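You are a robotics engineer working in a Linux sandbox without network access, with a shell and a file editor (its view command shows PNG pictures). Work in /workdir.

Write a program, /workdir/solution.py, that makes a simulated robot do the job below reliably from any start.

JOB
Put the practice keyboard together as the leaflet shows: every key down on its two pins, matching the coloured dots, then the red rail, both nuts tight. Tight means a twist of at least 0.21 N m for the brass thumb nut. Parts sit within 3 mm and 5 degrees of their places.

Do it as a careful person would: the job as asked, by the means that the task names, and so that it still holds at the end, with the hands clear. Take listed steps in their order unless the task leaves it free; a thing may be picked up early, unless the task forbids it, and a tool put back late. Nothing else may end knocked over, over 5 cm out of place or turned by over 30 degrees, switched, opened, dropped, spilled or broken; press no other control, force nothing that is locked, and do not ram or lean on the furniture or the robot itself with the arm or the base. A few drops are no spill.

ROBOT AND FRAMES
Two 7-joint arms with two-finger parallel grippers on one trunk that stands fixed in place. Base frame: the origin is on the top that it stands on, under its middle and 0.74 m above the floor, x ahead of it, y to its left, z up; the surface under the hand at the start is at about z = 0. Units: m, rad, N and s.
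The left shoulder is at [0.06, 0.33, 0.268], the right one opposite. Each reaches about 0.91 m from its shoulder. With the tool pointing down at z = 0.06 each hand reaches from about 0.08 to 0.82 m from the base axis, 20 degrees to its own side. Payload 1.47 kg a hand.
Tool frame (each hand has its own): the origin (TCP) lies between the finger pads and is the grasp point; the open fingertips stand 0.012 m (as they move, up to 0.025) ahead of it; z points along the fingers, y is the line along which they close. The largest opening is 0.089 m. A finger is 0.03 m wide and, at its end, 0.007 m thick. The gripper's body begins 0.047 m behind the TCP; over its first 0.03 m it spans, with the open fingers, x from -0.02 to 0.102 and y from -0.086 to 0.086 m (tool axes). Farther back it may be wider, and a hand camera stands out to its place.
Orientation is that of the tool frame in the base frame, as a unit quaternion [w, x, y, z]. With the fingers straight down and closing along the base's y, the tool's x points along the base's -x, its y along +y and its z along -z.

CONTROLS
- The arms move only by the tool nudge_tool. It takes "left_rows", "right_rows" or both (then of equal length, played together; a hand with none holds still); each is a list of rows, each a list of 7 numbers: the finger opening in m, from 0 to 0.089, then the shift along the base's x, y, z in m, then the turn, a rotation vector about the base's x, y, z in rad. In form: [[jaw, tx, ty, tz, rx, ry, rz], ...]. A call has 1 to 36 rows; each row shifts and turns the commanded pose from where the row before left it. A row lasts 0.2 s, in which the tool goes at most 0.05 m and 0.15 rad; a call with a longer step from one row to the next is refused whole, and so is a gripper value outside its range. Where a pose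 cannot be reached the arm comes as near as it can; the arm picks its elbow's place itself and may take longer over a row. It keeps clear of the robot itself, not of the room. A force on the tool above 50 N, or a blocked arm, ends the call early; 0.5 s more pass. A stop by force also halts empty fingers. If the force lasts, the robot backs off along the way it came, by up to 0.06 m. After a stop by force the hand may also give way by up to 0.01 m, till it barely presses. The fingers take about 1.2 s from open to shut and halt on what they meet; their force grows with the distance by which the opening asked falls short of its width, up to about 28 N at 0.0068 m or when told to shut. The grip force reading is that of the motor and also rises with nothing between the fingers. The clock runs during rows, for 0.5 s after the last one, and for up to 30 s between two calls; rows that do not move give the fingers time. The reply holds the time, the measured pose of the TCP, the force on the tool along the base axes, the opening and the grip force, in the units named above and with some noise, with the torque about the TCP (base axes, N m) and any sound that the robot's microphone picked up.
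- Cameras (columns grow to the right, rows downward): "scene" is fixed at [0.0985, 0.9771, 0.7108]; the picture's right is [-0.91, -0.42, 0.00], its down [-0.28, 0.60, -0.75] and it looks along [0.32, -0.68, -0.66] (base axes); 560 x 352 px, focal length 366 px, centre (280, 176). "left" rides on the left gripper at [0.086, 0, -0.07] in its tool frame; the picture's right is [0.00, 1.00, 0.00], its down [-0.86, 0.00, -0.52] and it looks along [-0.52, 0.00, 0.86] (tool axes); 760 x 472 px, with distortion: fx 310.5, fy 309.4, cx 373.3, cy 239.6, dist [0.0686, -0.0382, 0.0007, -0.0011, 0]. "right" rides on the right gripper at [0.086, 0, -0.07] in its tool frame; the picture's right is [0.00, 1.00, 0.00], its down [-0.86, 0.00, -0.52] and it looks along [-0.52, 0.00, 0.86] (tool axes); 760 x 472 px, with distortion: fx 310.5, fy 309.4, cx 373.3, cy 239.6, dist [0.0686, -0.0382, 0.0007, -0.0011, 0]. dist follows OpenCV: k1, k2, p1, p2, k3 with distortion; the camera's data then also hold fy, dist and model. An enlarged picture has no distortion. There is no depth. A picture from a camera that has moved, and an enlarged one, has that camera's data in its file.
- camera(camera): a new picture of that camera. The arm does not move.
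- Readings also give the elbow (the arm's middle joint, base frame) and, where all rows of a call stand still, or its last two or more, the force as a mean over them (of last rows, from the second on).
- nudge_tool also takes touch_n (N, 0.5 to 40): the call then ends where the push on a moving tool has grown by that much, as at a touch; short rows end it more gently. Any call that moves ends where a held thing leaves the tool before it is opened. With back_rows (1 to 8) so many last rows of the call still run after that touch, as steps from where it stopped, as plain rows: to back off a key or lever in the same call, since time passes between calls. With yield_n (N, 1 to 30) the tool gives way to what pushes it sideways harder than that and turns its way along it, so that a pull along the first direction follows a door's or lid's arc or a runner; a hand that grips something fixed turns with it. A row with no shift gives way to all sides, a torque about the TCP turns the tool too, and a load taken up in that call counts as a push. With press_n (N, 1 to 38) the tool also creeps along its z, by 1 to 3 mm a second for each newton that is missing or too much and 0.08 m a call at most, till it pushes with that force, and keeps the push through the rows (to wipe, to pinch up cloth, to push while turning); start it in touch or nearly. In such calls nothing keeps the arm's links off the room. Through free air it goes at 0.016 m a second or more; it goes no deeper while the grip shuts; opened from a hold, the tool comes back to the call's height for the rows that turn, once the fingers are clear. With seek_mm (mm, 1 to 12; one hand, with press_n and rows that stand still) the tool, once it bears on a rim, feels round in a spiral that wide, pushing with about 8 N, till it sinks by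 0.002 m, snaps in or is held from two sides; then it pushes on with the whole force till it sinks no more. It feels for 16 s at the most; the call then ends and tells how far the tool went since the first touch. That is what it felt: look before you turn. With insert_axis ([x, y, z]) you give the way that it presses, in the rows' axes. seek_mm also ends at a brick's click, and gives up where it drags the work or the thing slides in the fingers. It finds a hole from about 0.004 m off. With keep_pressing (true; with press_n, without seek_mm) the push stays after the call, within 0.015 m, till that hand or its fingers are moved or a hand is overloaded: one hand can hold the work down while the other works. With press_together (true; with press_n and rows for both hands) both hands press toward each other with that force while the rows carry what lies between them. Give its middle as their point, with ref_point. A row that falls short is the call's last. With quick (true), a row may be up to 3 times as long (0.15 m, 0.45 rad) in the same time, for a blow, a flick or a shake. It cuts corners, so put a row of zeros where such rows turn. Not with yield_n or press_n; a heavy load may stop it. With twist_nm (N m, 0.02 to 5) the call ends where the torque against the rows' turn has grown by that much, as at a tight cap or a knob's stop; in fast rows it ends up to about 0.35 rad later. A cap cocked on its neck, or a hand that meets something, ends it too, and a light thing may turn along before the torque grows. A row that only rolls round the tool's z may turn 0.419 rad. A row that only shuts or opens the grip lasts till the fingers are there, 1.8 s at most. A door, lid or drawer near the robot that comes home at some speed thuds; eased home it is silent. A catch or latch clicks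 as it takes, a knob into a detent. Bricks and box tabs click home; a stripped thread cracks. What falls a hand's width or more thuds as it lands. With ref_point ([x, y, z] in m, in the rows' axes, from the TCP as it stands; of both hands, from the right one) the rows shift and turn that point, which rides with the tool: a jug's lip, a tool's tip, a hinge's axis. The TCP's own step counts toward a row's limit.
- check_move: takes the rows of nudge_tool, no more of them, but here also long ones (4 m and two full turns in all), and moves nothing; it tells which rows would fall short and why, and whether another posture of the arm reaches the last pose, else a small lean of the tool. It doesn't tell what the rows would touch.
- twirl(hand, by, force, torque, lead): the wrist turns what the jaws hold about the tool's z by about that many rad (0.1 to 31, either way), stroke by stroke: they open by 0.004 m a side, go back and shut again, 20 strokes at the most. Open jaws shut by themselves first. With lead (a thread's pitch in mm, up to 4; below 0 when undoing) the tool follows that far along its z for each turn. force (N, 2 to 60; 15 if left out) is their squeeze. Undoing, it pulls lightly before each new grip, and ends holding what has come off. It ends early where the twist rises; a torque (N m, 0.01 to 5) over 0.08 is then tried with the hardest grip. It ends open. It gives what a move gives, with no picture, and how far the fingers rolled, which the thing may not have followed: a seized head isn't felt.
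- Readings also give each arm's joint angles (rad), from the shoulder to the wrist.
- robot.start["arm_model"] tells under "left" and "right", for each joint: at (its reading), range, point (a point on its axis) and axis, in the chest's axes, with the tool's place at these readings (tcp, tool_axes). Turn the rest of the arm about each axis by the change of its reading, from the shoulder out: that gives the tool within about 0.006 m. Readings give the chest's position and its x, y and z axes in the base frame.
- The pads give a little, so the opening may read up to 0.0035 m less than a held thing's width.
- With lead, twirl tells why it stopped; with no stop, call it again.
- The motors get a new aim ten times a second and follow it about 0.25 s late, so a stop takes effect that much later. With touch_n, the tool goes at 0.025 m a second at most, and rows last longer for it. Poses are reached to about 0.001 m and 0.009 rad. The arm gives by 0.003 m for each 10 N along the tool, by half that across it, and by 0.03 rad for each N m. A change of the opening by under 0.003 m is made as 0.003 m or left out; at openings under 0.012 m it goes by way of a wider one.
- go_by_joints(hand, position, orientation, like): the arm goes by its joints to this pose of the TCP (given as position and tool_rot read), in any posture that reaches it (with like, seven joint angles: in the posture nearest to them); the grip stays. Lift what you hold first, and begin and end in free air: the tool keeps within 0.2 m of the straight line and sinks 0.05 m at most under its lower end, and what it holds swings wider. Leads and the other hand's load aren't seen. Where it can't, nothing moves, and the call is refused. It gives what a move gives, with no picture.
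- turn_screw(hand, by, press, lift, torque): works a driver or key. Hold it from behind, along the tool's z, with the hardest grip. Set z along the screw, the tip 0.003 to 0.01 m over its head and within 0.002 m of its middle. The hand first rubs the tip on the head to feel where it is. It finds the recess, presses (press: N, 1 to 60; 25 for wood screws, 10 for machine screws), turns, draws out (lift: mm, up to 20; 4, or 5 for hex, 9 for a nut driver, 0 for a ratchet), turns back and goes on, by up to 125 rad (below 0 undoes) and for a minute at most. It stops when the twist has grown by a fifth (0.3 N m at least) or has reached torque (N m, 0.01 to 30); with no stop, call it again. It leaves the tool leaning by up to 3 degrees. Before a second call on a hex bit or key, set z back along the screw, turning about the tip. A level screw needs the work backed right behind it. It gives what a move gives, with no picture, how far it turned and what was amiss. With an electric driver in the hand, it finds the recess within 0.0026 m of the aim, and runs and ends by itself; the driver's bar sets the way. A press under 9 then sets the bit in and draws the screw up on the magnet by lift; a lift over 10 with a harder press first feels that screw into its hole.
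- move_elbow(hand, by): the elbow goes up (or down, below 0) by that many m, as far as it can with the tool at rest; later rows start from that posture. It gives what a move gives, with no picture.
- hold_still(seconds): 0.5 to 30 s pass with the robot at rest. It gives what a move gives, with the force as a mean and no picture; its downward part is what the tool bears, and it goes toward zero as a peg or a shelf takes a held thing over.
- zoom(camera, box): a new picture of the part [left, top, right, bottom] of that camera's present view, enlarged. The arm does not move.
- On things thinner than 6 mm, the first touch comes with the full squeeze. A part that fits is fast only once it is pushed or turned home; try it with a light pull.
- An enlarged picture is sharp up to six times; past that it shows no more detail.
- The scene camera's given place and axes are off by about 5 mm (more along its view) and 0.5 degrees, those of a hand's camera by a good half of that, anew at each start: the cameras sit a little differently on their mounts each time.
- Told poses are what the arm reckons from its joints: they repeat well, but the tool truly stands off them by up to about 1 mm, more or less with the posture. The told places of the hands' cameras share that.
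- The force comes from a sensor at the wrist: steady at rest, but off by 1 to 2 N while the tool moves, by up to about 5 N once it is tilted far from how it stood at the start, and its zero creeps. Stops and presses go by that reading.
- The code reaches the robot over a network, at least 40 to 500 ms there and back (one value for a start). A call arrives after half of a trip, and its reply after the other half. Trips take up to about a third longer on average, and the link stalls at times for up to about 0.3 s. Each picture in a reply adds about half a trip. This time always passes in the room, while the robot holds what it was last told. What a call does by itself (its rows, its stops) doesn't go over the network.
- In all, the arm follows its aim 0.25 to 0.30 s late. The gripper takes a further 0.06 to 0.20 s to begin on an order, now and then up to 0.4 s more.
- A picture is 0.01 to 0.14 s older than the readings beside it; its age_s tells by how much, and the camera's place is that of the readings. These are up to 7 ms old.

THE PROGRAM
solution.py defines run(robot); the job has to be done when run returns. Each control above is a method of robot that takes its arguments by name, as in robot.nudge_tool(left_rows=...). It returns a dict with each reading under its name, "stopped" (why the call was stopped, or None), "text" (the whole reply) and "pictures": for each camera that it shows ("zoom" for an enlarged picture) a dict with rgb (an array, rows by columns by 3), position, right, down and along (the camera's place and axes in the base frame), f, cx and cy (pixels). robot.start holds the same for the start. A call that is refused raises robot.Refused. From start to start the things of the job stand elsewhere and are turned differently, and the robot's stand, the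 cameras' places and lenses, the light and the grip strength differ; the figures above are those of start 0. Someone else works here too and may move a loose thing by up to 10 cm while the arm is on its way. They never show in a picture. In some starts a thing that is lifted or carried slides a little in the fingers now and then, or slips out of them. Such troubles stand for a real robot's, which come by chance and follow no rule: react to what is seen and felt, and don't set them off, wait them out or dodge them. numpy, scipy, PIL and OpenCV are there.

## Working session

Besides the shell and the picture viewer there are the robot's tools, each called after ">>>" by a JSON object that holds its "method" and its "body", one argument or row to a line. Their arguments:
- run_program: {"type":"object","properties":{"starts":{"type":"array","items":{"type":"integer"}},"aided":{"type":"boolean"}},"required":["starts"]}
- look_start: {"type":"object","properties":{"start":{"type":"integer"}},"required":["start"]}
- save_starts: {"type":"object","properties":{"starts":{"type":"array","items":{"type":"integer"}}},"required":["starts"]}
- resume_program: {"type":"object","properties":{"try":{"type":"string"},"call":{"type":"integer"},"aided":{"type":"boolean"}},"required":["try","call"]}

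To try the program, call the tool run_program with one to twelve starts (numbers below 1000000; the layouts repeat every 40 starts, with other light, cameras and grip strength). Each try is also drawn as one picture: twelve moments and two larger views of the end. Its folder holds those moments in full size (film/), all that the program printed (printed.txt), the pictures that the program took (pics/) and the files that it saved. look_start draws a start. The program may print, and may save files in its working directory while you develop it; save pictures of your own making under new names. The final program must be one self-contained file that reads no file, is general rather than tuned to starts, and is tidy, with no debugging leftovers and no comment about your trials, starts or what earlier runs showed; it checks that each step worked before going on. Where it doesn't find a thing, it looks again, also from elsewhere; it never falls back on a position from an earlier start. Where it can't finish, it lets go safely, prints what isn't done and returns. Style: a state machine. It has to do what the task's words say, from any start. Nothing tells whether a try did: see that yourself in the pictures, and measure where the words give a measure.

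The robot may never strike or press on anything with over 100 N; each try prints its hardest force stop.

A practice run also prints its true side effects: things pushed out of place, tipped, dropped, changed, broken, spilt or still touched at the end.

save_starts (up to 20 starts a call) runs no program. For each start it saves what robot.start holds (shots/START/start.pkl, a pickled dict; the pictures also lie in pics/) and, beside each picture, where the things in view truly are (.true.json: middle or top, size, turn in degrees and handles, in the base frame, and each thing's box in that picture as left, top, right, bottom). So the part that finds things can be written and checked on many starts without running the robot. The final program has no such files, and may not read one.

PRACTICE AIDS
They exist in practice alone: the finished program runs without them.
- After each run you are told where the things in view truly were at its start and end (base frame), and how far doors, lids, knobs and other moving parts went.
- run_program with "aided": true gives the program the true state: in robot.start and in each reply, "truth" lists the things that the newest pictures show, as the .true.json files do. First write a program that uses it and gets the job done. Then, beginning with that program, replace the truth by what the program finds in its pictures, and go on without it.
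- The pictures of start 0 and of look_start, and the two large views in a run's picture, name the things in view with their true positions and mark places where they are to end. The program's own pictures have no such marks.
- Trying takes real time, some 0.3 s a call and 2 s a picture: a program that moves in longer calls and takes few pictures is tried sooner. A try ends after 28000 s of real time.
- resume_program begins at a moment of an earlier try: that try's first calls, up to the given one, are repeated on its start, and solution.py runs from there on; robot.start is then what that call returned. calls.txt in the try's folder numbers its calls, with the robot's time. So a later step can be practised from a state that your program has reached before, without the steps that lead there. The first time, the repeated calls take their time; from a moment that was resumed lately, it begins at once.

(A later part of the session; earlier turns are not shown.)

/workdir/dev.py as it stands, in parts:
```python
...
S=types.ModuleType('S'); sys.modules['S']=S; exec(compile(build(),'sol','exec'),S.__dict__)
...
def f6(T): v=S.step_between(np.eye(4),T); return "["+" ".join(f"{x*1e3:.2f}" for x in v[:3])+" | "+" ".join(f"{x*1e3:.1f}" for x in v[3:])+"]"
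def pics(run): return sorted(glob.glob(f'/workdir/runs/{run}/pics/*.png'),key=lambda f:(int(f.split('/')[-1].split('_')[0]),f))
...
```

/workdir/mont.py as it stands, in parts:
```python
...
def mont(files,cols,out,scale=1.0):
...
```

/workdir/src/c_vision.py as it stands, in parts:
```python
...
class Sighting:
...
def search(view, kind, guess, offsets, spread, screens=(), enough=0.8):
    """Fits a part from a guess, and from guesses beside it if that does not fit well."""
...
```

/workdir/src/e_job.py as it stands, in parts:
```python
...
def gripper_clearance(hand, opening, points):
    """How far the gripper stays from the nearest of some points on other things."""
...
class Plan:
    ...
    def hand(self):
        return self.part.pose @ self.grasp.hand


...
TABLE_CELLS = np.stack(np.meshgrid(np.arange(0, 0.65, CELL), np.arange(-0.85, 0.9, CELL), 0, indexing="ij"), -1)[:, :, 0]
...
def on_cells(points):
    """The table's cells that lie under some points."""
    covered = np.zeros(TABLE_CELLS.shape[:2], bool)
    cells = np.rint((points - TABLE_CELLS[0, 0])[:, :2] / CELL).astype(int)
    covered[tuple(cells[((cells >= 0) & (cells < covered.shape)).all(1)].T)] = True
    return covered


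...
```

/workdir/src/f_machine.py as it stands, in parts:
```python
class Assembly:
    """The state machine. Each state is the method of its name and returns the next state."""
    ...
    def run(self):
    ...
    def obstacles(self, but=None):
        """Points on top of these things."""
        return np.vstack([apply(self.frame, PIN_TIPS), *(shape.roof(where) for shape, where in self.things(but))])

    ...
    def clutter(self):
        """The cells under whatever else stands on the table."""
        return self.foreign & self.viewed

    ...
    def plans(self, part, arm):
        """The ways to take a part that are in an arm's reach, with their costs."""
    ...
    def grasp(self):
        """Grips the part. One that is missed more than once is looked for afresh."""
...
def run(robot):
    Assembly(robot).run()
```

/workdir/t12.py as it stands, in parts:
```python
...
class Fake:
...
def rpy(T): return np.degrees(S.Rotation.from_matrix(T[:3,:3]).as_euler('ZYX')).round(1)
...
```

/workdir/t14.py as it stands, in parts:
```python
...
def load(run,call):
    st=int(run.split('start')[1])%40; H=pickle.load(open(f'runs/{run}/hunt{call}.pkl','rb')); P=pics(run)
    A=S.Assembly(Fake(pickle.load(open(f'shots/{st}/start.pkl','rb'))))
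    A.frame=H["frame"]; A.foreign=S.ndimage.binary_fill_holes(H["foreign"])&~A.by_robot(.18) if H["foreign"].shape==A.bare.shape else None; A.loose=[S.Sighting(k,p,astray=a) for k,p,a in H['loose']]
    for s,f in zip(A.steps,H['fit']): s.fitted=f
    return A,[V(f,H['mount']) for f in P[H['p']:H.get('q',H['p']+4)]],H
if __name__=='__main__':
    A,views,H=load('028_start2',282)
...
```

```bash
cd /workdir && sed -n 1,50p runs/034_start47/log.txt | cut -c1-330; grep -n "call 19[0-9]\|call 20[0-9]" runs/034_start47/log.txt | head; python3 - <<'E'
import json,glob
f=sorted(glob.glob('/workdir/runs/034_start47/*'))
print([x.split('/')[-1] for x in f if 'state' not in x and 'hunt' not in x])
E
```

```text
orient call 0 t 0 white key C left elbow z 0.559 [ 0.8  0.   0.1  1.8 -0.   1.3 -2.3]
      ~ joints [ 0.6 -0.6 -0.2  2.2 -0.1  1.6 -2.5]
calibrate call 9 t 21.3 white key C left elbow z 0.541 [ 0.4  0.2 -0.1  1.3  0.1  1.9 -2.8]
    p8 search frame [-1.8 -2.8 -1.6 | 0 -6 0] sh 0.65 e 0.62 n 285 col 0.29
    mount [-2.9   0.19 -5.18  0.05 -0.64 -4.45] [380.3 -96.6 0.6 | 0 2 -11] 0.8494023904382471 7
    mount [-3.32  0.66  2.63 -6.66 -2.8  -4.91] [379.1 -96.8 1.3 | 0 2 -9] 0.8627528758429195 7
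survey call 40 t 71.9 white key C right elbow z 0.5579 [ 0.6 -0.4  0.   2.7  0.   0.4  0. ]
    B 0.320 0.314 179 1.00 0.97 ; E 0.432 -0.268 2 1.00 0.97 ; C 0.420 -0.385 -1 1.00 0.97 ; A 0.400 -0.351 0 1.00 0.97 ; F 0.374 -0.520 171 1.00 0.97 ; top C 0.396 0.231 -10 1.00 0.97 ; black 0.398 0.168 -3 0.99 0.98 ; D 0.394 0.122 -0 1.00 0.97 ; black 0.413 -0.309 -2 0.99 0.98 ; black 0.416 0.088 0 0.99 0.98 ; black 0.373 0.3
    missing {} astray []
choose call 62 t 123.7 white key C left elbow z 0.4587 [ 1.1 -0.9 -1.1  1.7 -0.6  1.9 -1.7]
    plan C right cost 0.58 open 0.0199 w 0.0129 along 0.038 q 0 left 0  [ 459. -386.   37.] [-1. -0. -0.] 
locate call 63 t 127.0 white key C right elbow z 0.516 [ 0.2 -0.7 -0.8  2.  -0.5  1.7 -2.3]
    p28 detect C [420.4 -384.8 0.0 | -0 -0 -12] 1.00 145 0.97
    plan C right cost 0.59 open 0.0199 w 0.0129 along 0.038 q 0 left 0  [ 458. -385.   37.] [-1. -0.  0.] 
grasp call 65 t 129.7 white key C right elbow z 0.5619 [ 0.8 -0.1 -1.   2.2  0.   1.2 -2.8]
    p29 fit C [0.4 -0.3 0.1 | -0 -1 -1] sh 1.00 e 1.00 n 88 col 0.68
    F [ 0.  -0.2  0.4] [ 0.04  0.04 -0.01] w 0.0128 held [0.0 0.0 0.0 | 0 0 0]  CARRY
carry call 70 t 144.1 white key C right elbow z 0.521 [ 1.7 -0.5 -1.9  2.5 -0.8  0.7 -2.7]
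    p30 search C [0.0 -0.3 0.3 | 0 -4 2] sh 0.61 e 0.00 n 66 col 0.25
    F [-0.3 -0.5 -0.5] [ 0.07 -0.04 -0.07] w 0.0128 held [0.0 0.0 0.0 | 0 0 0]  RECOVER
recover call 73 t 148.8 white key C right elbow z 0.5311 [ 1.5  0.4 -1.   1.9  0.5  1.5 -2.8]
carry call 75 t 152.3 white key C right elbow z 0.5372 [ 1.5  0.3 -1.   1.9  0.5  1.5 -2.8]
    p31 search C [0.0 -0.5 0.5 | 0 -2 3] sh 0.65 e 0.00 n 68 col 0.25
    F [-0.2 -0.2 -0.5] [ 0.04 -0.04 -0.06] w 0.0128 held [0.0 0.0 0.0 | 0 0 0]  RECOVER
recover call 77 t 153.6 white key C right elbow z 0.522 [ 1.5  0.4 -1.   1.8  0.6  1.5 -2.8]
shift call 79 t 157.2 white key C right elbow z 0.5279 [ 1.5  0.4 -1.   1.8  0.5  1.5 -2.8]
    p32 search C [16.1 -0.0 5.0 | 1 58 8] sh 0.67 e 0.25 n 76 col 0.25
    F [-0.1 -0.2  0.1] [ 0.01 -0.02 -0.01] w 0.0188 held   CHOOSE
choose call 84 t 171.4 white key C right elbow z 0.5521 [ 1.9  0.1 -0.7  2.4  0.2  0.6 -0.4]
hunt call 85 t 172.9 white key C right elbow z 0.5641 [ 1.9 -0.1 -0.7  2.3 -0.1  0.9 -0.3]
      ~ joints [ 0.4 -0.6 -0.1  2.2 -0.   1.6 -0.3]
    p36 anyhow C [195.  50.  12.] [-90.  -0.   2.] 0.60 1634
    missing {} astray []
choose call 96 t 194.0 white key C right elbow z 0.563 [ 1.  -0.1  0.2  2.  -0.2  1.3  2.1]
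    plan C left cost 0.65 open 0.0199 w 0.0129 along 0.038 q 0 left 0  [200.   2.  37.] [-90.   0.  -0.] 
locate call 100 t 209.9 white key C left elbow z 0.424 [ 0.7 -1.1 -0.8  2.  -0.8  2.  -2. ]
    p37 detect C [201.4 39.7 -0.1 | -0 -1 -1577] 0.82 137 0.81
    plan C left cost 0.65 open 0.0199 w 0.0129 along 0.038 q 0 left 0  [201.   2.  37.] [-90.  -0.   0.] 
grasp call 103 t 214.4 white key C left elbow z 0.506 [ 2.4 -0.7 -1.2  2.4 -0.4  1.3 -2.2]
      ~ joints [ 0.6 -0.6 -0.2  2.2 -0.1  1.6 -2.4]
    p38 fit C [-0.4 -0.1 -0.1 | 0 1 -1] sh 1.00 e 1.00 n 92 col 0.68
    F [-0.1 -0.1  0.3] [-0.13 -0.01 -0.02] w 0.0128 held [0.0 0.0 0.0 | 0 0 0]  CARRY
carry call 111 t 237.5 white key C left elbow z 0.5038 [ 2.8 -0.6 -1.7  2.6 -1.   0.8 -2.8]
    p39 search C [1.1 0.5 0.5 | -0 2 1] sh 0.81 e 1.00 n 73 col 0.60
    p39 search dots [1.5 0.6 -0.7 | 0 -0 -1] sh 0.89 e 0.71 n 107 col 0.01
    p39 fit frame [-0.6 -0.3 -0.6 | 0 -0 -1] sh 0.84 e 0.75 n 294 col 0.01
    F [ 0.4  0.  -0.3] [-0.01  0.01  0.  ] w 0.0128 held [1.1 0.5 0.5 | -0 2 1]  LOWER
lower call 114 t 242.7 white key C left elbow z 0.464 [ 3.1 -0.8 -2.   1.6 -0.4  1.4 -2. ]
    p40 search C [-0.7 -0.4 0.0 | 0 3 1] sh 0.90 e 1.00 n 70 col 0.68
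    p41 search C [0.3 0.2 0.1 | -0 -1 2] sh 0.96 e 1.00 n 72 col 0.68
132:inspect call 190 t 391.0 white key F right elbow z 0.5489 [ 2.5 -0.2 -1.8  2.3 -0.4  0.8 -2.3]
137:choose call 193 t 394.2 white key F right elbow z 0.5471 [ 1.9 -0.3 -1.5  2.2 -0.1  1.3 -2.6]
140:locate call 198 t 406.8 white key G left elbow z 0.5428 [-0.2 -0.5 -0.5  2.  -0.3  1.6 -2.5]
143:grasp call 200 t 413.9 white key G left elbow z 0.5288 [-0.5 -0.5  1.3  2.5  0.5  0.6  0.4]
147:choose call 208 t 439.1 white key G left elbow z 0.5639 [ 1.3 -0.1 -0.4  2.6 -0.1  0.6 -2.2]
149:locate call 209 t 440.6 white key G left elbow z 0.563 [ 1.3 -0.3 -0.4  2.5 -0.1  0.9 -2.1]
['calls.txt', 'film', 'film.png', 'log.txt', 'pics', 'printed.txt', 'solution.py']
```

```bash
cd /workdir && python3 - <<'E'
from t14 import *
P=pics('034_start47')
print([P[i].split('/')[-1] for i in (29,30,31,32,59,60,61,62,63,64,65,66)])
ims=[cv2.imread(P[i]) for i in (29,30,32,63)]
mont(ims,2,'v/a.png',1.0)
E
sed -n 50,66p runs/034_start47/log.txt | cut -c1-260;  sed -n 137,158p runs/034_start47/log.txt | cut -c1-260; grep -n "^survey" -A1 runs/034_start47/log.txt | tr ';' '\n' | head -24
```

```text
['086_right.png', '092_right.png', '097_right.png', '101_right.png', '223_right.png', '229_right.png', '237_left.png', '249_left.png', '258_left.png', '260_left.png', '262_left.png', '264_left.png']
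    p41 search C [0.3 0.2 0.1 | -0 -1 2] sh 0.96 e 1.00 n 72 col 0.68
    F [ 0.2  0.  -0.3] [-0.02  0.04  0.  ] w 0.0128 held [0.6 0.3 0.5 | 0 4 4] short 0.4 RELEASE
release call 118 t 248.2 white key C left elbow z 0.5019 [ 2.9 -0.6 -2.   2.1 -0.8  0.8 -1.8]
inspect call 120 t 251.9 white key C left elbow z 0.516 [ 2.8 -0.5 -1.9  2.1 -0.7  0.9 -1.9]
      ! 122 nudge_tool  ['left hand out of reach, approached as far as the arm can: row 4 (row 4: joint 1 at its end (1 is at the shoulder); short by 0.023 m and 0.087 rad)'] [ 0.4  -0.1   0.17]
      ~ miss left [11.9 19.1 -1.1 | -4 -82 8] [0.1 0.  0.3]
recover call 122 t 254.9 white key C left elbow z 0.3881 [ 3.1 -1.1 -1.7  1.5 -0.8  1.6 -1.8]
      ! 125 nudge_tool  ['left hand out of reach, approached as far as the arm can: row 2 (row 2: joint 1 at its end (1 is at the shoulder); short by 0.015 m and 0.0 rad)'] [ 0.4  -0.1   0.18]
      ~ miss left [6.0 1.3 -13.5 | -1 -1 -0] [ 0.  -0.2  0.3]
      ! 126 nudge_tool  ['left hand out of reach, approached as far as the arm can: row 1 (row 1: joint 1 at its end (1 is at the shoulder); short by 0.033 m and 0.0 rad)'] [ 0.4  -0.1   0.19]
      ~ miss left [25.5 0.4 -73.0 | -6 -4 11] [ 0.3 -0.1  0.2]
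      ~ joints [ 0.5 -0.6 -0.1  2.2 -0.1  1.6 -2.2]
inspect call 128 t 265.2 white key C left elbow z 0.5359 [ 0.5 -0.6 -0.1  2.2 -0.1  1.6 -2.2]
    p42 search dots [0.2 -0.2 0.3 | 0 0 0] sh 0.92 e 0.81 n 127 col 0.94
    p42 fit frame [-0.2 -0.2 0.1 | 0 -0 -1] sh 0.89 e 0.83 n 332 col 0.94
    p42 fit C [0.5 -0.1 0.0 | 1 -1 -2] sh 0.97 e 1.00 n 99 col 0.96
    off [0.53 0.37] -0.2 0.2 CHOOSE
choose call 193 t 394.2 white key F right elbow z 0.5471 [ 1.9 -0.3 -1.5  2.2 -0.1  1.3 -2.6]
      ~ joints [ 0.6 -0.6 -0.2  2.2 -0.1  1.6 -2.5]
    plan G left cost 2.61 open 0.0263 w 0.0223 along -0.107 q 0 left 0  [294.  44.  37.] [-180.    0.    0.] SHIFT
locate call 198 t 406.8 white key G left elbow z 0.5428 [-0.2 -0.5 -0.5  2.  -0.3  1.6 -2.5]
    p61 detect G [401.1 46.6 -0.1 | -0 -1 3] 1.00 148 0.97
    plan G left cost 2.36 open 0.0263 w 0.0223 along -0.107 q 0 left 0  [294.  45.  37.] [ 0. -0. -0.] SHIFT
grasp call 200 t 413.9 white key G left elbow z 0.5288 [-0.5 -0.5  1.3  2.5  0.5  0.6  0.4]
      ~ joints [ 0.4 -0.6 -0.1  2.2 -0.1  1.6  0.8]
      ! 206 nudge_tool stopped in row 13 (left hand): the force on the tool changed by as much as was asked [] [0.29 0.04 0.04]
    F [ 0.  -0.3 -0.1] [ 0.04  0.02 -0.01] w 0.0264 held   CHOOSE
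choose call 208 t 439.1 white key G left elbow z 0.5639 [ 1.3 -0.1 -0.4  2.6 -0.1  0.6 -2.2]
    plan G left cost 2.36 open 0.0263 w 0.0223 along -0.107 q 0 left 0  [294.  45.  37.] [-180.    0.    0.] SHIFT
locate call 209 t 440.6 white key G left elbow z 0.563 [ 1.3 -0.3 -0.4  2.5 -0.1  0.9 -2.1]
    p62 detect G [401.0 46.6 -0.1 | 0 -1 3] 1.00 148 0.97
    plan G left cost 2.37 open 0.0263 w 0.0223 along -0.107 q 0 left 0  [294.  45.  37.] [-180.    0.   -0.] SHIFT
grasp call 211 t 448.2 white key G left elbow z 0.5651 [ 0.8 -0.1  0.   2.4 -0.4  0.6  1. ]
      ! 214 nudge_tool stopped in row 13 (left hand): the force on the tool changed by as much as was asked [] [0.29 0.04 0.04]
    F [-0.1 -0.2  0. ] [0.02 0.   0.  ] w 0.026 held   CHOOSE
choose call 216 t 462.8 white key G left elbow z 0.5641 [ 0.9 -0.1 -0.   2.6 -0.   0.6  0.9]
hunt call 217 t 464.2 white key G left elbow z 0.565 [ 0.9 -0.3  0.   2.5  0.   0.9  0.9]
    p66 anyhow G [390.  44.  12.] [-0.  0.  9.] 0.55 1373
    missing {} astray []
7:survey call 40 t 71.9 white key C right elbow z 0.5579 [ 0.6 -0.4  0.   2.7  0.   0.4  0. ]
8-    B 0.320 0.314 179 1.00 0.97 
 E 0.432 -0.268 2 1.00 0.97 
 C 0.420 -0.385 -1 1.00 0.97 
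 A 0.400 -0.351 0 1.00 0.97 
 F 0.374 -0.520 171 1.00 0.97 
 top C 0.396 0.231 -10 1.00 0.97 
 black 0.398 0.168 -3 0.99 0.98 
 D 0.394 0.122 -0 1.00 0.97 
 black 0.413 -0.309 -2 0.99 0.98 
 black 0.416 0.088 0 0.99 0.98 
 black 0.373 0.395 -8 0.98 0.98 
 nut 0.121 -0.165 0 0.98 0.98 
 rail 0.126 0.128 77 0.99 0.96 
 black 0.447 -0.435 -2 0.97 0.98 
 G 0.400 0.047 0 0.98 0.97 
 nut 0.183 -0.171 0 0.95 0.98
```

View /workdir/v/a.png

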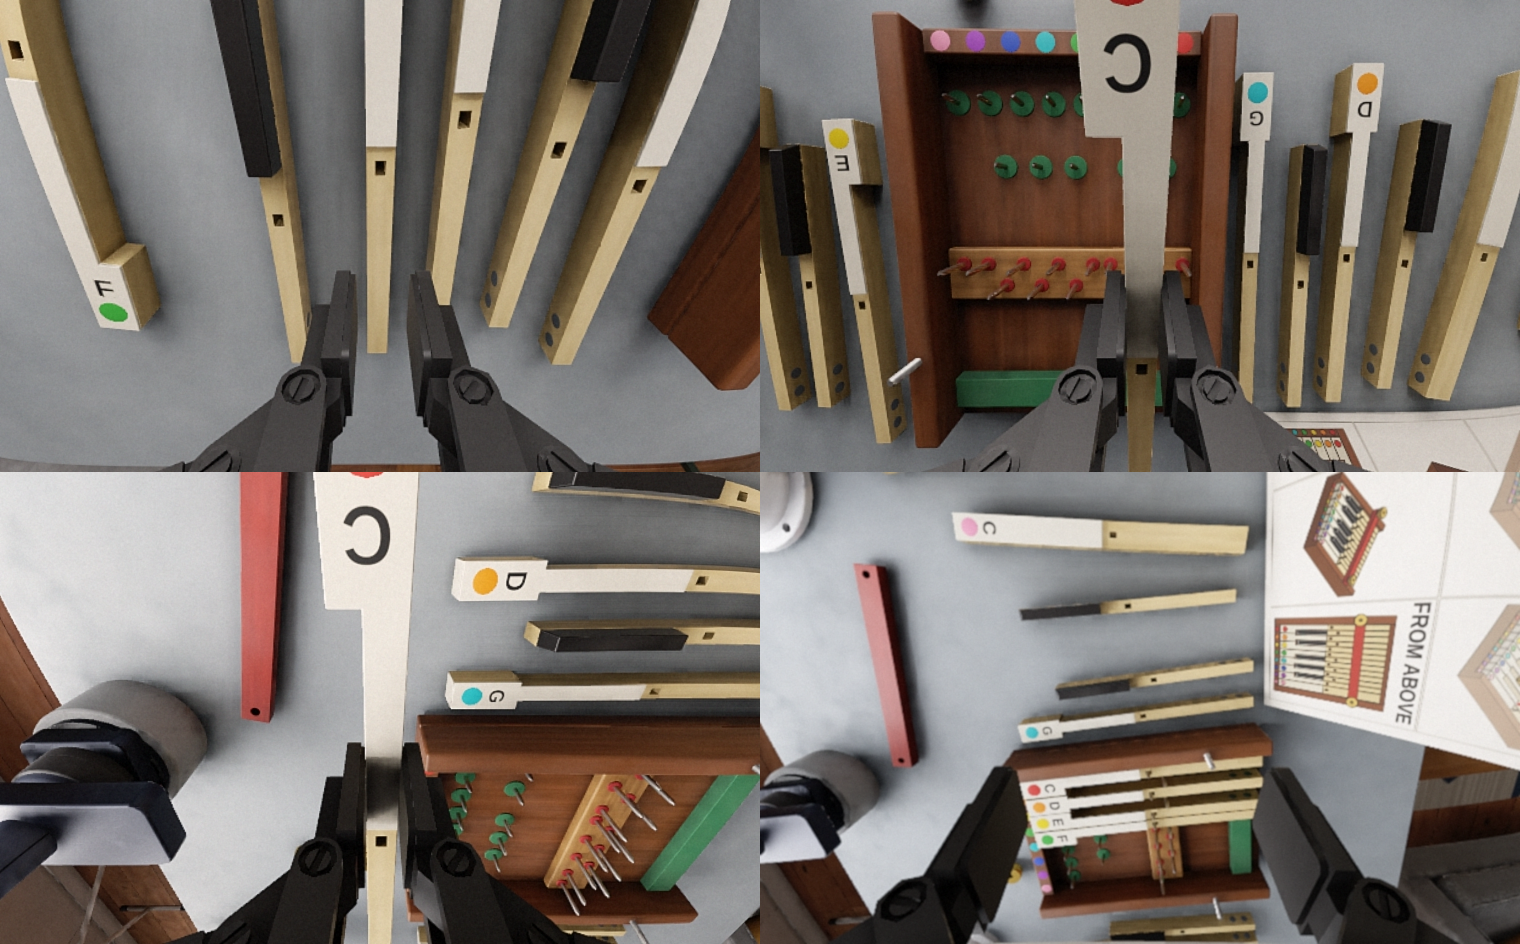

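```bash
cd /workdir && cat t27.py; cat mkresume.py; sed -n '/^NOTES/,/^class/p' src/b_shapes.py | head -60; grep -n "def fingertip" -A5 src/*.py; grep -n "def roof" -A12 src/b_shapes.py
```

```text
from t14 import *
A,views,H=load('030_start9',362)
A.foreign=H['foreign']; A.viewed=np.ones_like(A.bare); A.loose=[S.Sighting(k,p,astray=a) for k,p,a in H['found']]
A.step=A.steps[12]
part=[s for s in A.loose if s.astray][0]
t=time.time()
for p in sorted([p for a in A.arms for p in A.plans(part,a)],key=lambda p:p.cost)[:8]:
    print(p.arm.name,round(p.cost,2),(p.hand[:3,3]*1e3).round(0),rpy(p.hand).round(0),p.grasp.stroke)
print(time.time()-t)
part=[s for s in A.loose if s.kind=='rail'][0]; A.step=A.steps[13]; t=time.time()
for p in sorted([p for a in A.arms for p in A.plans(part,a)],key=lambda p:p.cost)[:2]:
    print(p.arm.name,round(p.cost,2),(p.hand[:3,3]*1e3).round(0),rpy(p.hand).round(0),p.grasp.stroke)
print(time.time()-t)
"""python3 mkresume.py RUN CALL [extra.py] : solution.py that goes on from a saved state"""
import sys,pickle,zlib,base64,os,subprocess,numpy as np
run,call=sys.argv[1:3]; st=int(run.split('start')[1])%40
f=f'runs/{run}/state{call}.z'
if os.path.exists(f): H=pickle.loads(zlib.decompress(open(f,'rb').read()))
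else:
    H=pickle.load(open(f'runs/{run}/hunt{call}.pkl','rb')); F=H['foreign']; field=np.zeros_like(F); field[:104,50:290]=True
    H=dict(loose=[(k,p,.9,.9,100,.9,a) for k,p,a in H['loose']],frame=H['frame'],leads=[H['lead']],fit=H['fit'],foreign=F,viewed=np.ones_like(F),bare=~F,field=field,unfound={},arm='right',mount=H['mount'])
s0=pickle.load(open(f'shots/{st}/start.pkl','rb')); H['model']={k:s0[k] for k in('arm_model','chest position')}
blob=base64.b64encode(zlib.compress(pickle.dumps(H))).decode()
open('x_tmp.py','w').write(open('x_log.py').read()+(open(sys.argv[3]).read() if len(sys.argv)>3 else '')+f'''
import pickle,zlib,base64
def run(robot):
    H=pickle.loads(zlib.decompress(base64.b64decode("{blob}")))
    r=Counting(robot); r.start=dict(robot.hold_still(seconds=.5),**H['model']); CUR.append(r); A=Assembly(r); CUR.append(A); t=time.time()
    A.frame,A.leads,A.foreign,A.viewed,A.bare,A.field,A.unfound=H['frame'],H['leads'],H['foreign'],H['viewed'],H['bare'],H['field'],Counter(H['unfound'])
    A.loose=[Sighting(*x) for x in H['loose']]
    for s,f in zip(A.steps,H['fit']): s.fitted=f
    for a in A.arms:
        a.mount_error,a.calibrated=H['mount'][a.name],True
        if a.name==H['arm']: A.arm=a
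    first=[1]; o=A.orient
    A.orient=lambda: State.CHOOSE if first and first.pop() else o()
    A.run()
    print('fitted',sum(s.fitted for s in A.steps),{{k[:4]:v for k,v in Counter(SEQ).items()}},f'real {{time.time()-t:.0f}} cpu {{time.process_time():.0f}}')
''')
subprocess.run(['python3','dev.py','x_tmp.py'])
NOTES = ["C", "D", "E", "F", "G", "A", "B", "top C"]
HEAD_Y = 82.25 - 23.5 * np.arange(8)
LANE_Y = np.r_[94 - 14.1 * (np.arange(5) + 0.5), 23.5 - 94 / 7 * (np.arange(7) + 0.5), -82.25]
WHITE_Y, BLACK_Y = LANE_Y[[0, 2, 4, 5, 7, 9, 11, 12]], LANE_Y[[1, 3, 6, 8, 10]]
WHITE_WIDTH = [12.9] * 3 + [12.23] * 4 + [22.3]
BLACK_WIDTH = 11.8
DOTS_X, WHITE_FRONT_X, BLACK_FRONT_X, WHITE_PIN_X, BLACK_PIN_X = -139.6, -104.2, -58.2, 16.9, 33.9
FELT_Z, FRONT_TIP_Z, PIN_TIP_Z, CHEEK_Z = 30.0, 38.7, 61.5, 57.0
PIN_TIPS = MM * np.array(grid(WHITE_FRONT_X, HEAD_Y, FRONT_TIP_Z) + grid(BLACK_FRONT_X, BLACK_Y, FRONT_TIP_Z)
                         + grid(WHITE_PIN_X, WHITE_Y, PIN_TIP_Z) + grid(BLACK_PIN_X, BLACK_Y, PIN_TIP_Z))
STUD_X, STUD_Y, STUD_TIP_Z = 82.0, 103.7, 83.0
WHEEL_RADIUS = 13.7


def dots_shape():
    """The row of coloured dots, which stays in sight when the keys are in."""
    shape = Shape()
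    for y, colour in zip(HEAD_Y, COLOURS):
        shape.disc(DOTS_X, y, 35.3, 6.5, f"shaded {colour}")
        shape.mark(ring(2.5, 35.3, 4, (DOTS_X, y)), f"shaded {colour}")
    shape.mark(grid(DOTS_X, HEAD_Y[1:] + 11.75, 35), "white", expected=False)
    return shape


def frame_shape():
    shape = dots_shape()
    for x, ys in ((WHITE_FRONT_X, HEAD_Y), (BLACK_FRONT_X, BLACK_Y)):
        for y in ys:
            shape.disc(x, y, 19.3, 8.8, "green felt", 12)
    for x, ys in ((WHITE_PIN_X, WHITE_Y), (BLACK_PIN_X, BLACK_Y)):
        for y in ys:
            shape.disc(x, y, 29.5, 5.1, "red felt", 8)
    shape.box(-147, -132, -96, 96, 0, 35, "brown")
    shape.box(-132, 114, -96, 96, 0, 16, "brown")
    shape.box(7, 43, -96, 96, 16, 27, "any")
    shape.box(114, 136, -96, 96, 0, FELT_Z, "green felt")
    for y in (-STUD_Y, STUD_Y):
        shape.box(STUD_X - 3, STUD_X + 3, y - 3, y + 3, CHEEK_Z, STUD_TIP_Z, "any")
    for y0, y1 in ((96, 113), (-113, -96)):
        shape.box(-150, -60, y0, y1, 0, 46, "brown")
        shape.box(-60, 150, y0, y1, 0, CHEEK_Z, "brown")
    shape.paint(-146, -133, -96, 96, 34, 36, "any")
    return shape


def key_tail(shape, x0, x1, half):
    """The bare wooden tail with the balance slot, which is a key's origin."""
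    shape.top(x0, x1 - 0.3, 0.15 - half, half - 0.15, 20, "wood", skip=(3,))
    shape.top(-3.3, 3.3, -2.3, 2.3, 20, "any")
    shape.mark(grid(np.linspace(10, x1 - 5, 8), (-2.5, 2.5), 20), "wood")
    shape.mark(grid(x1 + 16, 0, 20), "wood", expected=False)
    shape.box(x0, x1, -half, half, 0, 20, "wood")
    for x in (x1 - 11, x1 - 25):
        shape.paint(x - 3, x + 3, -20, 20, 7, 13, "lead")
    shape.paint(-3, 3, -2.2, 2.2, -1, 21, "black")


def white_key_shape(index):
    shape = Shape()
    half, mid = WHITE_WIDTH[index] / 2, HEAD_Y[index] - WHITE_Y[index]
src/a_base.py:86:def fingertip(opening):
src/a_base.py-87-    """How far the fingertips stand below the TCP at this opening."""
src/a_base.py-88-    return float(np.interp(opening, [0, 0.02, 0.036, 0.06, 0.089], [0.025, 0.025, 0.0245, 0.021, 0.012]))
src/a_base.py-89-
117:    def roof(self, where):
118-        """Points all over the upper side of the shape at a pose."""
119-        return apply(where, self.skin[self.skin[:, 3:6] @ where[2, :3] > 0.3, :3])
120-
121-    @property
122-    def middle(self):
123-        return (self.corners.min(0) + self.corners.max(0)) / 2
124-
125-
126-def within(points, low, high):
127-    return ((points >= low) & (points <= high)).all(-1)
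128-
129-
```

```bash
cd /workdir && cat >> t14.py <<'E'
def state(run,call):
    import zlib
    st=int(run.split('start')[1])%40; H=pickle.loads(zlib.decompress(open(f'runs/{run}/state{call}.z','rb').read()))
    A=S.Assembly(Fake(pickle.load(open(f'shots/{st}/start.pkl','rb'))))
    A.frame,A.leads,A.foreign,A.viewed,A.bare,A.field=H['frame'],H['leads'],H['foreign'],H['viewed'],H['bare'],H['field']
    A.loose=[S.Sighting(*x) for x in H['loose']]
    for s,f in zip(A.steps,H['fit']): s.fitted=f
    A.step=next((s for s in A.steps if not s.fitted),A.steps[-1]); A.arm=A.arms[H['arm']=='right']
    for a in A.arms: a.mount_error=H['mount'][a.name]
    return A,H
E
python3 - <<'E'
import re
s=open('/workdir/t14.py').read()
i=s.index("if __name__=='__main__':"); j=s.index('def state(')
open('/workdir/t14.py','w').write(s[:i]+s[j:])
E
python3 dev.py; cat > t35.py <<'E'
from t14 import *
A,H=state('034_start47',193)
part=[s for s in A.loose if s.kind=='G'][0]
print(f6(A.frame),f6(part.pose))
pts=A.obstacles(part); cl=S.TABLE_CELLS[A.clutter()]+(0,0,.12)
for p in sorted([p for a in A.arms[:1] for p in A.plans(part,a)],key=lambda p:p.cost):
    if abs(rpy(p.hand)[1])<1 and abs(rpy(p.hand)[0])<90 or not p.grasp.width:
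        print(p.arm.name,round(p.cost,2),(p.hand[:3,3]*1e3).round(0),rpy(p.hand).round(0),p.grasp.stroke,round(p.opening*1e3,1),'room',round(S.gripper_clearance(p.hand,p.opening,pts)*1e3,1),'clut',round(S.gripper_clearance(p.hand,p.opening,cl)*1e3,1),p.seat is not None)
im=np.zeros((*A.bare.shape,3),np.uint8); im[A.bare]=(90,90,90); im[A.foreign]=(0,0,120); im[A.clutter()]=(0,0,255); im[S.on_cells(A.obstacles())]=(0,255,255)
cv2.imwrite('v/a.png',cv2.resize(im[::-1,::-1],None,fx=3,fy=3,interpolation=cv2.INTER_NEAREST))
E
python3 t35.py
```

```text
[378.78 -96.65 1.34 | 1.1 1.9 -9.4] [401.43 46.42 -0.11 | -0.3 -0.4 3.2]
left 2.61 [294.  44.  37.] [ 0. -0. -0.] None 26.3 room 0.1 clut 50.0 False
left 2.93 [279.  44.  37.] [ 0. -0. -0.] None 26.3 room -0.1 clut 50.0 False
left 3.24 [264.  44.  37.] [ 0. -0. -0.] None 26.3 room -0.3 clut 50.0 False
left 5.85 [550.  45.  29.] [90.  0.  0.] [-0.0799996 -0.0002526  0.       ] 0.0 room 14.8 clut -14.6 False
left 5.99 [550.  38.  29.] [-90.   0.   0.] [-0.0799996 -0.0002526  0.       ] 0.0 room 9.2 clut -14.3 False
left 6.08 [550.  45.  29.] [-90.   0.   0.] [-0.0799996 -0.0002526  0.       ] 0.0 room 14.8 clut -16.3 False
left 6.51 [518.  47.  37.] [ 0. -0. -0.] None 16.2 room -2.4 clut 5.7 False
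left 6.52 [550.  52.  29.] [90.  0.  0.] [-0.0799996 -0.0002526  0.       ] 0.0 room 16.7 clut -18.3 False
left 6.53 [450.  47.  37.] [ 0. -0. -0.] None 16.2 room -3.2 clut 50.0 True
left 6.7 [440.  47.  37.] [ 0. -0. -0.] None 16.2 room -3.3 clut 50.0 True
left 6.74 [503.  47.  37.] [ 0. -0. -0.] None 16.2 room -2.6 clut 20.6 False
left 6.77 [550.  52.  29.] [-90.   0.   0.] [-0.0799996 -0.0002526  0.       ] 0.0 room 16.7 clut -23.3 False
left 6.91 [550.  59.  29.] [90.  0.  0.] [-0.0799996 -0.0002526  0.       ] 0.0 room 14.0 clut -24.6 False
left 6.91 [550.  59.  29.] [-90.   0.   0.] [-0.0799996 -0.0002526  0.       ] 0.0 room 14.0 clut -24.6 False
left 6.96 [489.  47.  37.] [ 0. -0. -0.] None 16.2 room -2.7 clut 35.5 False
left 7.0 [550.  53.  32.] [90. 17.  0.] [-0.0799996 -0.0002526  0.       ] 0.0 room 16.8 clut -24.7 False
left 7.0 [550.  53.  32.] [-90. -17.  -0.] [-0.0799996 -0.0002526  0.       ] 0.0 room 16.8 clut -24.7 False
left 7.03 [470.  47.  37.] [ 0. -0. -0.] None 16.2 room -4.3 clut 50.0 True
left 7.1 [460.  47.  37.] [ 0. -0. -0.] None 16.2 room -8.3 clut 50.0 True
left 7.15 [550.  46.  32.] [90. 17.  0.] [-0.0799996 -0.0002526  0.       ] 0.0 room 21.4 clut -24.7 False
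left 7.15 [550.  46.  32.] [-90. -17.  -0.] [-0.0799996 -0.0002526  0.       ] 0.0 room 21.4 clut -24.7 False
left 7.15 [550.  60.  32.] [90. 17.  0.] [-0.0799996 -0.0002526  0.       ] 0.0 room 16.2 clut -24.7 False
left 7.15 [550.  60.  32.] [-90. -17.  -0.] [-0.0799996 -0.0002526  0.       ] 0.0 room 16.2 clut -24.7 False
left 7.19 [474.  47.  37.] [ 0. -0. -0.] None 16.2 room -2.9 clut 50.0 False
left 7.29 [550.  39.  32.] [90. 17.  0.] [-0.0799996 -0.0002526  0.       ] 0.0 room 14.7 clut -24.6 False
left 7.29 [550.  39.  32.] [-90. -17.  -0.] [-0.0799996 -0.0002526  0.       ] 0.0 room 14.7 clut -24.7 False
left 7.34 [550.  67.  32.] [90. 17.  0.] [-0.0799996 -0.0002526  0.       ] 0.0 room 10.1 clut -24.7 False
left 7.34 [550.  67.  32.] [-90. -17.  -0.] [-0.0799996 -0.0002526  0.       ] 0.0 room 10.1 clut -24.7 False
left 7.63 [444.  47.  37.] [ 0. -0. -0.] None 16.2 room -3.3 clut 50.0 False
left 7.64 [550.  52.  32.] [-90.  17.   0.] [-0.0799996 -0.0002526  0.       ] 0.0 room 8.3 clut -6.9 False
left 7.79 [399.  46.  37.] [ 0. -0. -0.] None 16.2 room -3.5 clut 50.0 False
left 7.79 [309.  44.  37.] [ 0. -0. -0.] None 26.3 room -3.4 clut 50.0 False
left 7.82 [384.  46.  37.] [ 0. -0. -0.] None 16.2 room -3.6 clut 50.0 False
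left 7.83 [414.  46.  37.] [ 0. -0. -0.] None 16.2 room -3.5 clut 50.0 False
left 7.85 [429.  47.  37.] [ 0. -0. -0.] None 16.2 room -3.5 clut 50.0 False
left 7.86 [369.  46.  37.] [ 0. -0. -0.] None 16.2 room -3.6 clut 50.0 False
left 7.89 [354.  46.  37.] [ 0. -0. -0.] None 16.2 room -3.6 clut 50.0 False
left 7.93 [339.  46.  37.] [ 0. -0. -0.] None 16.2 room -3.7 clut 50.0 False
left 7.96 [324.  46.  37.] [ 0. -0. -0.] None 16.2 room -3.7 clut 50.0 False
left 8.11 [459.  47.  37.] [ 0. -0. -0.] None 16.2 room -8.9 clut 50.0 False
left 9.57 [550.  38.  29.] [90.  0.  0.] [-0.0799996 -0.0002526  0.       ] 0.0 room 9.2 clut -9.6 False
left 10.45 [550.  38.  32.] [ 90. -17.   0.] [-0.0799996 -0.0002526  0.       ] 0.0 room 2.6 clut 11.5 False
left 10.55 [550.  31.  32.] [ 90. -17.   0.] [-0.0799996 -0.0002526  0.       ] 0.0 room -1.7 clut 18.2 False
left 10.56 [550.  45.  32.] [ 90. -17.   0.] [-0.0799996 -0.0002526  0.       ] 0.0 room 6.7 clut 4.8 False
left 10.66 [550.  24.  32.] [ 90. -17.   0.] [-0.0799996 -0.0002526  0.       ] 0.0 room -5.4 clut 24.9 False
left 10.84 [550.  52.  32.] [ 90. -17.   0.] [-0.0799996 -0.0002526  0.       ] 0.0 room 6.8 clut -1.9 False
left 11.14 [550.  45.  32.] [-90.  17.   0.] [-0.0799996 -0.0002526  0.       ] 0.0 room 6.9 clut -4.5 False
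left 11.23 [550.  38.  32.] [-90.  17.   0.] [-0.0799996 -0.0002526  0.       ] 0.0 room 2.6 clut -5.4 False
left 11.27 [550.  31.  32.] [-90.  17.   0.] [-0.0799996 -0.0002526  0.       ] 0.0 room -1.7 clut -4.8 False
left 11.32 [550.  31.  29.] [90.  0.  0.] [-0.0799996 -0.0002526  0.       ] 0.0 room 2.6 clut -7.2 False
left 11.37 [550.  24.  32.] [-90.  17.   0.] [-0.0799996 -0.0002526  0.       ] 0.0 room -5.4 clut -4.8 False
left 11.66 [550.  31.  29.] [-90.   0.   0.] [-0.0799996 -0.0002526  0.       ] 0.0 room 2.6 clut -10.2 False
```

```bash
cd /workdir && python3 - <<'E'
import glob,re,numpy as np
rows=[]
for f in glob.glob('runs/03[04]_*/log.txt'):
    L=[l for l in open(f) if l[0]!=' ']
    for a,b in zip(L,L[1:]):
        if a.startswith('carry') and b.startswith('lower'):
            q=lambda l:np.array(re.search(r'\[(.*?)\]',l).group(1).split(),float)
            rows.append((*q(a)[[0,1,2,6]],*q(b)[[0,1,2,6]],f.split('/')[1],' '.join(a.split()[5:9])))
print(len(rows))
R=np.array([r[:8] for r in rows])
print(np.percentile(R,[0,2,10,50,90,98,100],axis=0).round(1))
for r in rows:
    if r[4]>2.4 or r[4]<-1 or r[0]>2.5 or r[0]<-1.6: print(*r)
E
grep -c "~ miss" runs/034_*/log.txt; grep -h -B3 "~ miss" runs/034_start{50,60,54,46,48,52,53,58,61}/log.txt | cut -c1-200 | head -70
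```

```text
378
[[-1.8 -1.7 -2.1 -3.1 -2.1 -1.6 -2.1 -3.1]
 [-0.6 -1.4 -1.9 -3.1 -0.1 -1.1 -1.9 -3. ]
 [-0.1 -0.6 -1.7 -3.   0.4 -0.8 -1.6 -2.9]
 [ 0.8  0.1 -0.4 -2.6  0.9  0.1 -0.3 -2.5]
 [ 1.6  0.5  0.2  0.   2.3  0.6  0.2  0.7]
 [ 1.9  0.7  0.8  2.3  2.7  0.8  1.   1.3]
 [ 2.8  1.1  1.6  2.6  3.1  1.1  2.6  2.6]]
1.4 -0.8 -1.8 -2.8 2.6 -0.7 -1.9 -2.2 030_start4 white key B left
1.5 -0.5 -1.8 -2.8 2.5 -0.5 -1.9 -2.4 030_start4 black key 2 left
2.7 -1.2 -1.6 -0.3 1.9 -1.5 -1.3 -0.3 030_start4 thumb nut 2 left
1.4 -1.7 -1.5 -2.3 2.7 -1.3 -1.5 -1.7 034_start50 white key C right
1.3 -1.4 -1.5 -2.6 2.9 -1.0 -1.7 -1.7 030_start26 white key F right
1.2 -1.4 -1.5 -2.7 2.7 -0.9 -1.7 -2.0 030_start26 white key B left
1.2 -1.3 -1.6 -2.7 2.6 -1.0 -1.6 -2.0 034_start56 white key B left
1.2 -1.3 -1.6 -2.7 2.7 -1.0 -1.7 -2.1 034_start46 white key D left
1.5 -0.6 -1.8 -2.8 3.0 -0.9 -2.0 -2.2 034_start46 white key B left
1.7 -0.4 -1.9 -2.8 3.1 -0.9 -2.1 -2.2 034_start46 white key top C
1.6 -0.5 -1.8 -2.7 2.9 -0.8 -2.0 -2.3 034_start46 black key 3 left
1.8 -0.5 -1.8 -2.4 2.6 -0.6 -1.9 -2.2 034_start48 black key 1 right
-1.5 0.7 1.2 -2.8 -2.1 0.2 2.6 1.0 030_start5 white key F right
-1.8 1.0 1.3 -3.0 -1.5 0.7 1.6 -2.8 030_start36 black key 2 left
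1.0 0.5 -0.4 -2.6 -1.4 0.2 1.4 -3.1 030_start36 black key 3 left
1.1 -1.5 -1.5 -2.7 2.6 -1.0 -1.6 -1.9 030_start9 white key B left
1.5 -0.5 -1.8 -2.8 2.7 -0.6 -1.9 -2.2 030_start9 white key top C
1.6 -0.5 -1.9 -2.8 2.7 -0.6 -1.9 -2.2 030_start1 white key top C
1.4 -0.6 -1.8 -2.8 2.5 -0.5 -1.9 -2.4 030_start1 black key 3 left
1.7 -0.5 -1.9 -2.7 2.7 -0.6 -1.9 -2.3 030_start19 white key C right
1.8 -0.6 -1.8 -2.4 2.6 -0.6 -1.8 -2.2 030_start19 black key 1 right
1.5 -0.6 -1.9 -2.8 2.6 -0.5 -1.9 -2.3 030_start19 black key 2 right
-0.0 -0.1 -0.4 2.4 2.9 -0.6 -2.0 -2.1 034_start53 white key B left
0.8 -1.5 -1.4 0.9 2.9 -1.5 -1.3 -1.5 034_start53 white key top C
1.2 -1.4 -1.5 -2.5 2.7 -0.9 -1.6 -1.9 030_start3 white key B left
1.5 -0.5 -1.8 -2.8 2.7 -0.6 -1.9 -2.2 034_start60 white key top C
1.7 -0.2 -1.8 -2.9 2.5 -0.4 -1.9 -2.7 034_start58 white key A right
2.1 -0.4 -2.1 -2.6 2.6 -0.6 -1.9 -2.5 034_start58 black key 1 right
1.5 -0.6 -1.8 -2.7 2.6 -0.6 -1.9 -2.6 034_start58 black key 2 right
1.4 -0.4 -1.6 -2.8 2.6 -0.5 -1.9 -2.6 034_start58 black key 3 right
2.8 -0.6 -1.7 -2.8 3.1 -0.8 -2.0 -2.0 034_start47 white key C left
-0.6 -0.0 -0.0 -0.4 2.5 -0.4 -1.8 -2.4 034_start47 white key F right
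runs/034_start46/log.txt:3
runs/034_start47/log.txt:3
runs/034_start48/log.txt:2
runs/034_start50/log.txt:14
runs/034_start52/log.txt:0
runs/034_start53/log.txt:0
runs/034_start54/log.txt:0
runs/034_start55/log.txt:0
runs/034_start56/log.txt:24
runs/034_start58/log.txt:2
runs/034_start60/log.txt:6
runs/034_start61/log.txt:1
    F [ 0.5  0.2 -0.5] [-0.03  0.1  -0.04] w 0.0276 held [-0.3 0.6 0.1 | -0 -2 -0]  LOWER
lower call 414 t 840.4 thumb nut 1 left elbow z 0.5652 [ 0.7 -0.2 -0.1  2.5  0.5  0.7 -1.3]
    p122 search nut [0.3 -0.1 -0.4 | -0 1 0] sh 1.00 e 1.00 n 34 col 0.97
      ~ miss left [-1.1 -0.7 4.0 | -0 1 -3] [-2.2  1.7  6.5]
      ! 418 nudge_tool  ['the left tool went since the first touch: [-0.0035, 0.0043, -0.0012]'] [0.5  0.04 0.1 ]
    F [4.4 0.5 2.9] [-0.09  0.15  0.01] w 0.0267 held [0.0 0.5 -0.4 | -0 -1 -0] short 0.5 RECOVER
recover call 418 t 863.7 thumb nut 1 left elbow z 0.5329 [ 0.6  0.3 -0.   2.1  0.1  0.7 -1.1]
      ~ miss left [-0.2 3.0 -3.1 | 4 -1 -4] [ 0.5  0.1 -0.5]
--
choose call 465 t 993.3 thumb nut 1 left elbow z 0.561 [-0.6 -0.1  1.3  2.7 -2.1  0.4  2.7]
hunt call 466 t 994.9 thumb nut 1 left elbow z 0.458 [-0.7 -1.   1.1  2.6 -1.9 -0.5  2.6]
      ! 467 nudge_tool  ["left hand out of reach, approached as far as the arm can: row 3 (row 3: the arm would meet the robot's body; short by 0.011 m and 0.14 rad)"] [0.39 0.12 0.18]
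      ~ miss left [70.0 -32.9 -69.0 | 483 449 -1047] [ 0.6 -0.1 -0.2]
--
    p150 search nut [0.2 0.3 -0.1 | -0 6 0] sh 1.00 e 1.00 n 33 col 0.97
    F [-0.3  1.2  0.3] [0.02 0.09 0.01] w 0.0279 held [-0.3 0.7 -0.5 | -0 3 0] short 0.2 TIGHTEN
tighten call 518 t 1135.1 thumb nut 1 left elbow z 0.5301 [ 0.6  0.3 -0.   2.   0.   0.8 -1. ]
      ~ miss left [-2.8 1.4 0.8 | 3 5 -1] [-4.6  5.6  2.9]
      ~ miss left [-3.9 -0.3 -0.8 | -5 -4 5] [0.5 0.3 0. ]
recover call 536 t 1188.6 thumb nut 1 left elbow z 0.5282 [ 0.5  0.3  0.1  2.  -0.   0.8 -0.8]
tighten call 539 t 1193.0 thumb nut 1 left elbow z 0.5407 [ 0.5  0.2  0.1  1.9 -0.   1.  -0.8]
      ~ miss left [-3.0 1.3 0.5 | 1 6 3] [-7.   7.1  4.6]
      ~ miss left [-3.9 -1.4 1.0 | -4 -8 -2] [0.7 0.1 0. ]
recover call 559 t 1249.6 thumb nut 1 left elbow z 0.528 [ 0.5  0.3  0.1  2.  -0.1  0.8 -0.8]
tighten call 562 t 1254.1 thumb nut 1 left elbow z 0.541 [ 0.5  0.2  0.1  1.9 -0.   1.  -0.8]
      ~ miss left [-2.8 1.4 0.6 | 0 8 -1] [-6.6  7.5  5. ]
      ~ miss left [-3.9 -0.3 0.1 | 1 -7 1] [ 0.3 -0.1  0.3]
recover call 574 t 1286.0 thumb nut 1 left elbow z 0.5281 [ 0.5  0.3  0.1  2.  -0.1  0.8 -0.8]
tighten call 577 t 1290.3 thumb nut 1 left elbow z 0.5408 [ 0.5  0.2  0.1  1.9 -0.   1.  -0.8]
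      ~ miss left [-2.8 1.2 0.2 | 3 7 3] [-4.4  5.9  3.9]
      ~ miss left [-3.7 -0.6 0.8 | 1 -7 1] [ 0.4  0.1 -0.2]
recover call 589 t 1322.3 thumb nut 1 left elbow z 0.527 [ 0.5  0.3  0.1  2.  -0.1  0.8 -0.8]
tighten call 592 t 1326.6 thumb nut 1 left elbow z 0.5409 [ 0.5  0.2  0.1  1.9 -0.   1.  -0.8]
      ~ miss left [-3.3 1.2 -0.1 | 1 13 5] [-6.7  6.4  5.3]
      ~ miss left [-4.2 -2.0 0.3 | -6 -15 3] [ 0.5 -0.2  0. ]
recover call 604 t 1358.5 thumb nut 1 left elbow z 0.5261 [ 0.5  0.3  0.1  2.  -0.1  0.8 -0.7]
tighten call 607 t 1362.9 thumb nut 1 left elbow z 0.5399 [ 0.5  0.2  0.1  1.9 -0.1  1.  -0.8]
      ~ miss left [-3.0 0.4 -0.3 | -5 -4 3] [ 0.9 -0.4 -0.1]
--
    p129 search nut [0.3 0.1 -0.1 | -0 -1 0] sh 1.00 e 1.00 n 34 col 0.98
    F [ 0.   1.1 -0.8] [ 0.1  -0.09 -0.03] w 0.0275 held [1.3 -0.1 -0.5 | -0 4 0] short -0.2 TIGHTEN
tighten call 448 t 953.2 thumb nut 1 left elbow z 0.5579 [ 0.7  0.1 -0.4  2.4  0.   0.7 -1.3]
      ~ miss left [-2.9 1.1 -0.3 | -1 10 1] [-6.   2.   1.9]
      ~ miss left [-2.0 -2.4 0.4 | -1 -8 -2] [-0.4 -0.6  0.3]
recover call 454 t 969.0 thumb nut 1 left elbow z 0.5569 [ 0.6  0.1 -0.3  2.3  0.   0.7 -1.1]
tighten call 457 t 973.4 thumb nut 1 left elbow z 0.5631 [ 0.6 -0.  -0.3  2.3 -0.   0.9 -1.1]
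      ~ miss left [-2.8 1.1 -0.6 | 5 16 -1] [-10.8   3.3   5.2]
      ~ miss left [-2.8 -2.4 -0.3 | -3 -18 5] [-2.6  0.   0. ]
recover call 469 t 1005.0 thumb nut 1 left elbow z 0.5559 [ 0.5  0.1 -0.1  2.3 -0.   0.7 -1.1]
tighten call 472 t 1009.5 thumb nut 1 left elbow z 0.5629 [ 0.5 -0.  -0.1  2.3 -0.   0.9 -1.1]
      ~ miss left [-3.5 1.2 -0.5 | -1 14 -3] [-12.    2.1   3.1]
      ~ miss left [-1.9 -4.6 1.6 | -4 -11 1] [-2.2 -1.2 -0.1]
--
release call 371 t 801.0 black key 3 left elbow z 0.4749 [ 2.8 -0.7 -2.1  1.9 -0.8  0.9 -2.1]
inspect call 373 t 804.7 black key 3 left elbow z 0.4902 [ 2.8 -0.6 -2.1  1.9 -0.7  1.  -2.1]
      ! 375 nudge_tool  ['left hand out of reach, approached as far as the arm can: row 4 (row 4: joint 1 at its end (1 is at the shoulder); short by 0.019 m and 0.07 rad)'] [ 0.49 -0.05  0.17]
      ~ miss left [8.8 16.3 -2.1 | -2 -67 -1] [ 0.7 -0.4 -0.4]
recover call 375 t 807.6 black key 3 left elbow z 0.3582 [ 3.1 -1.3 -1.6  1.2 -1.   1.8 -1.9]
      ! 378 nudge_tool  ['left hand out of reach, approached as far as the arm can: row 1 (row 1: joint 1 at its end (1 is at the shoulder); short by 0.008 m and 0.0 rad)'] [ 0.49 -0.05  0.18]
      ~ miss left [8.9 1.2 -20.1 | -3 -3 8] [ 1.1 -0.1  0.2]
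      ! 379 nudge_tool  ['left hand out of reach, approached as far as the arm can: row 1 (row 1: joint 1 at its end (1 is at the shoulder); short by 0.04 m and 0.0 rad)'] [ 0.49 -0.05  0.18]
      ~ miss left [28.5 1.8 -82.5 | 2 -0 0] [ 0.5 -0.3  0.1]
--
locate call 268 t 481.1 black key 2 right elbow z 0.5208 [ 2.3 -0.5 -1.8  2.  -0.3  1.4 -2.4]
      ~ joints [ 0.6 -0.6 -0.2  2.2 -0.1  1.6 -2.5]
      ! 272 nudge_tool  ['right hand out of reach, approached as far as the arm can: row 13 (row 13: the arm would meet the other arm; short by 0.031 m and 0.052 rad)'] [0.14 0.12 0.18]
      ~ miss right [20.6 13.4 17.5 | -10 -18 33] [ 0.1 -0.2  0. ]
--
    F [ 0.5 -0.1 -0.9] [0.03 0.06 0.03] w 0.0275 held [-0.0 -0.6 0.2 | 0 -1 -0]  LOWER
lower call 458 t 874.5 thumb nut 1 right elbow z 0.5631 [ 0.7 -0.3 -0.2  2.6  0.5  0.7 -1.4]
```

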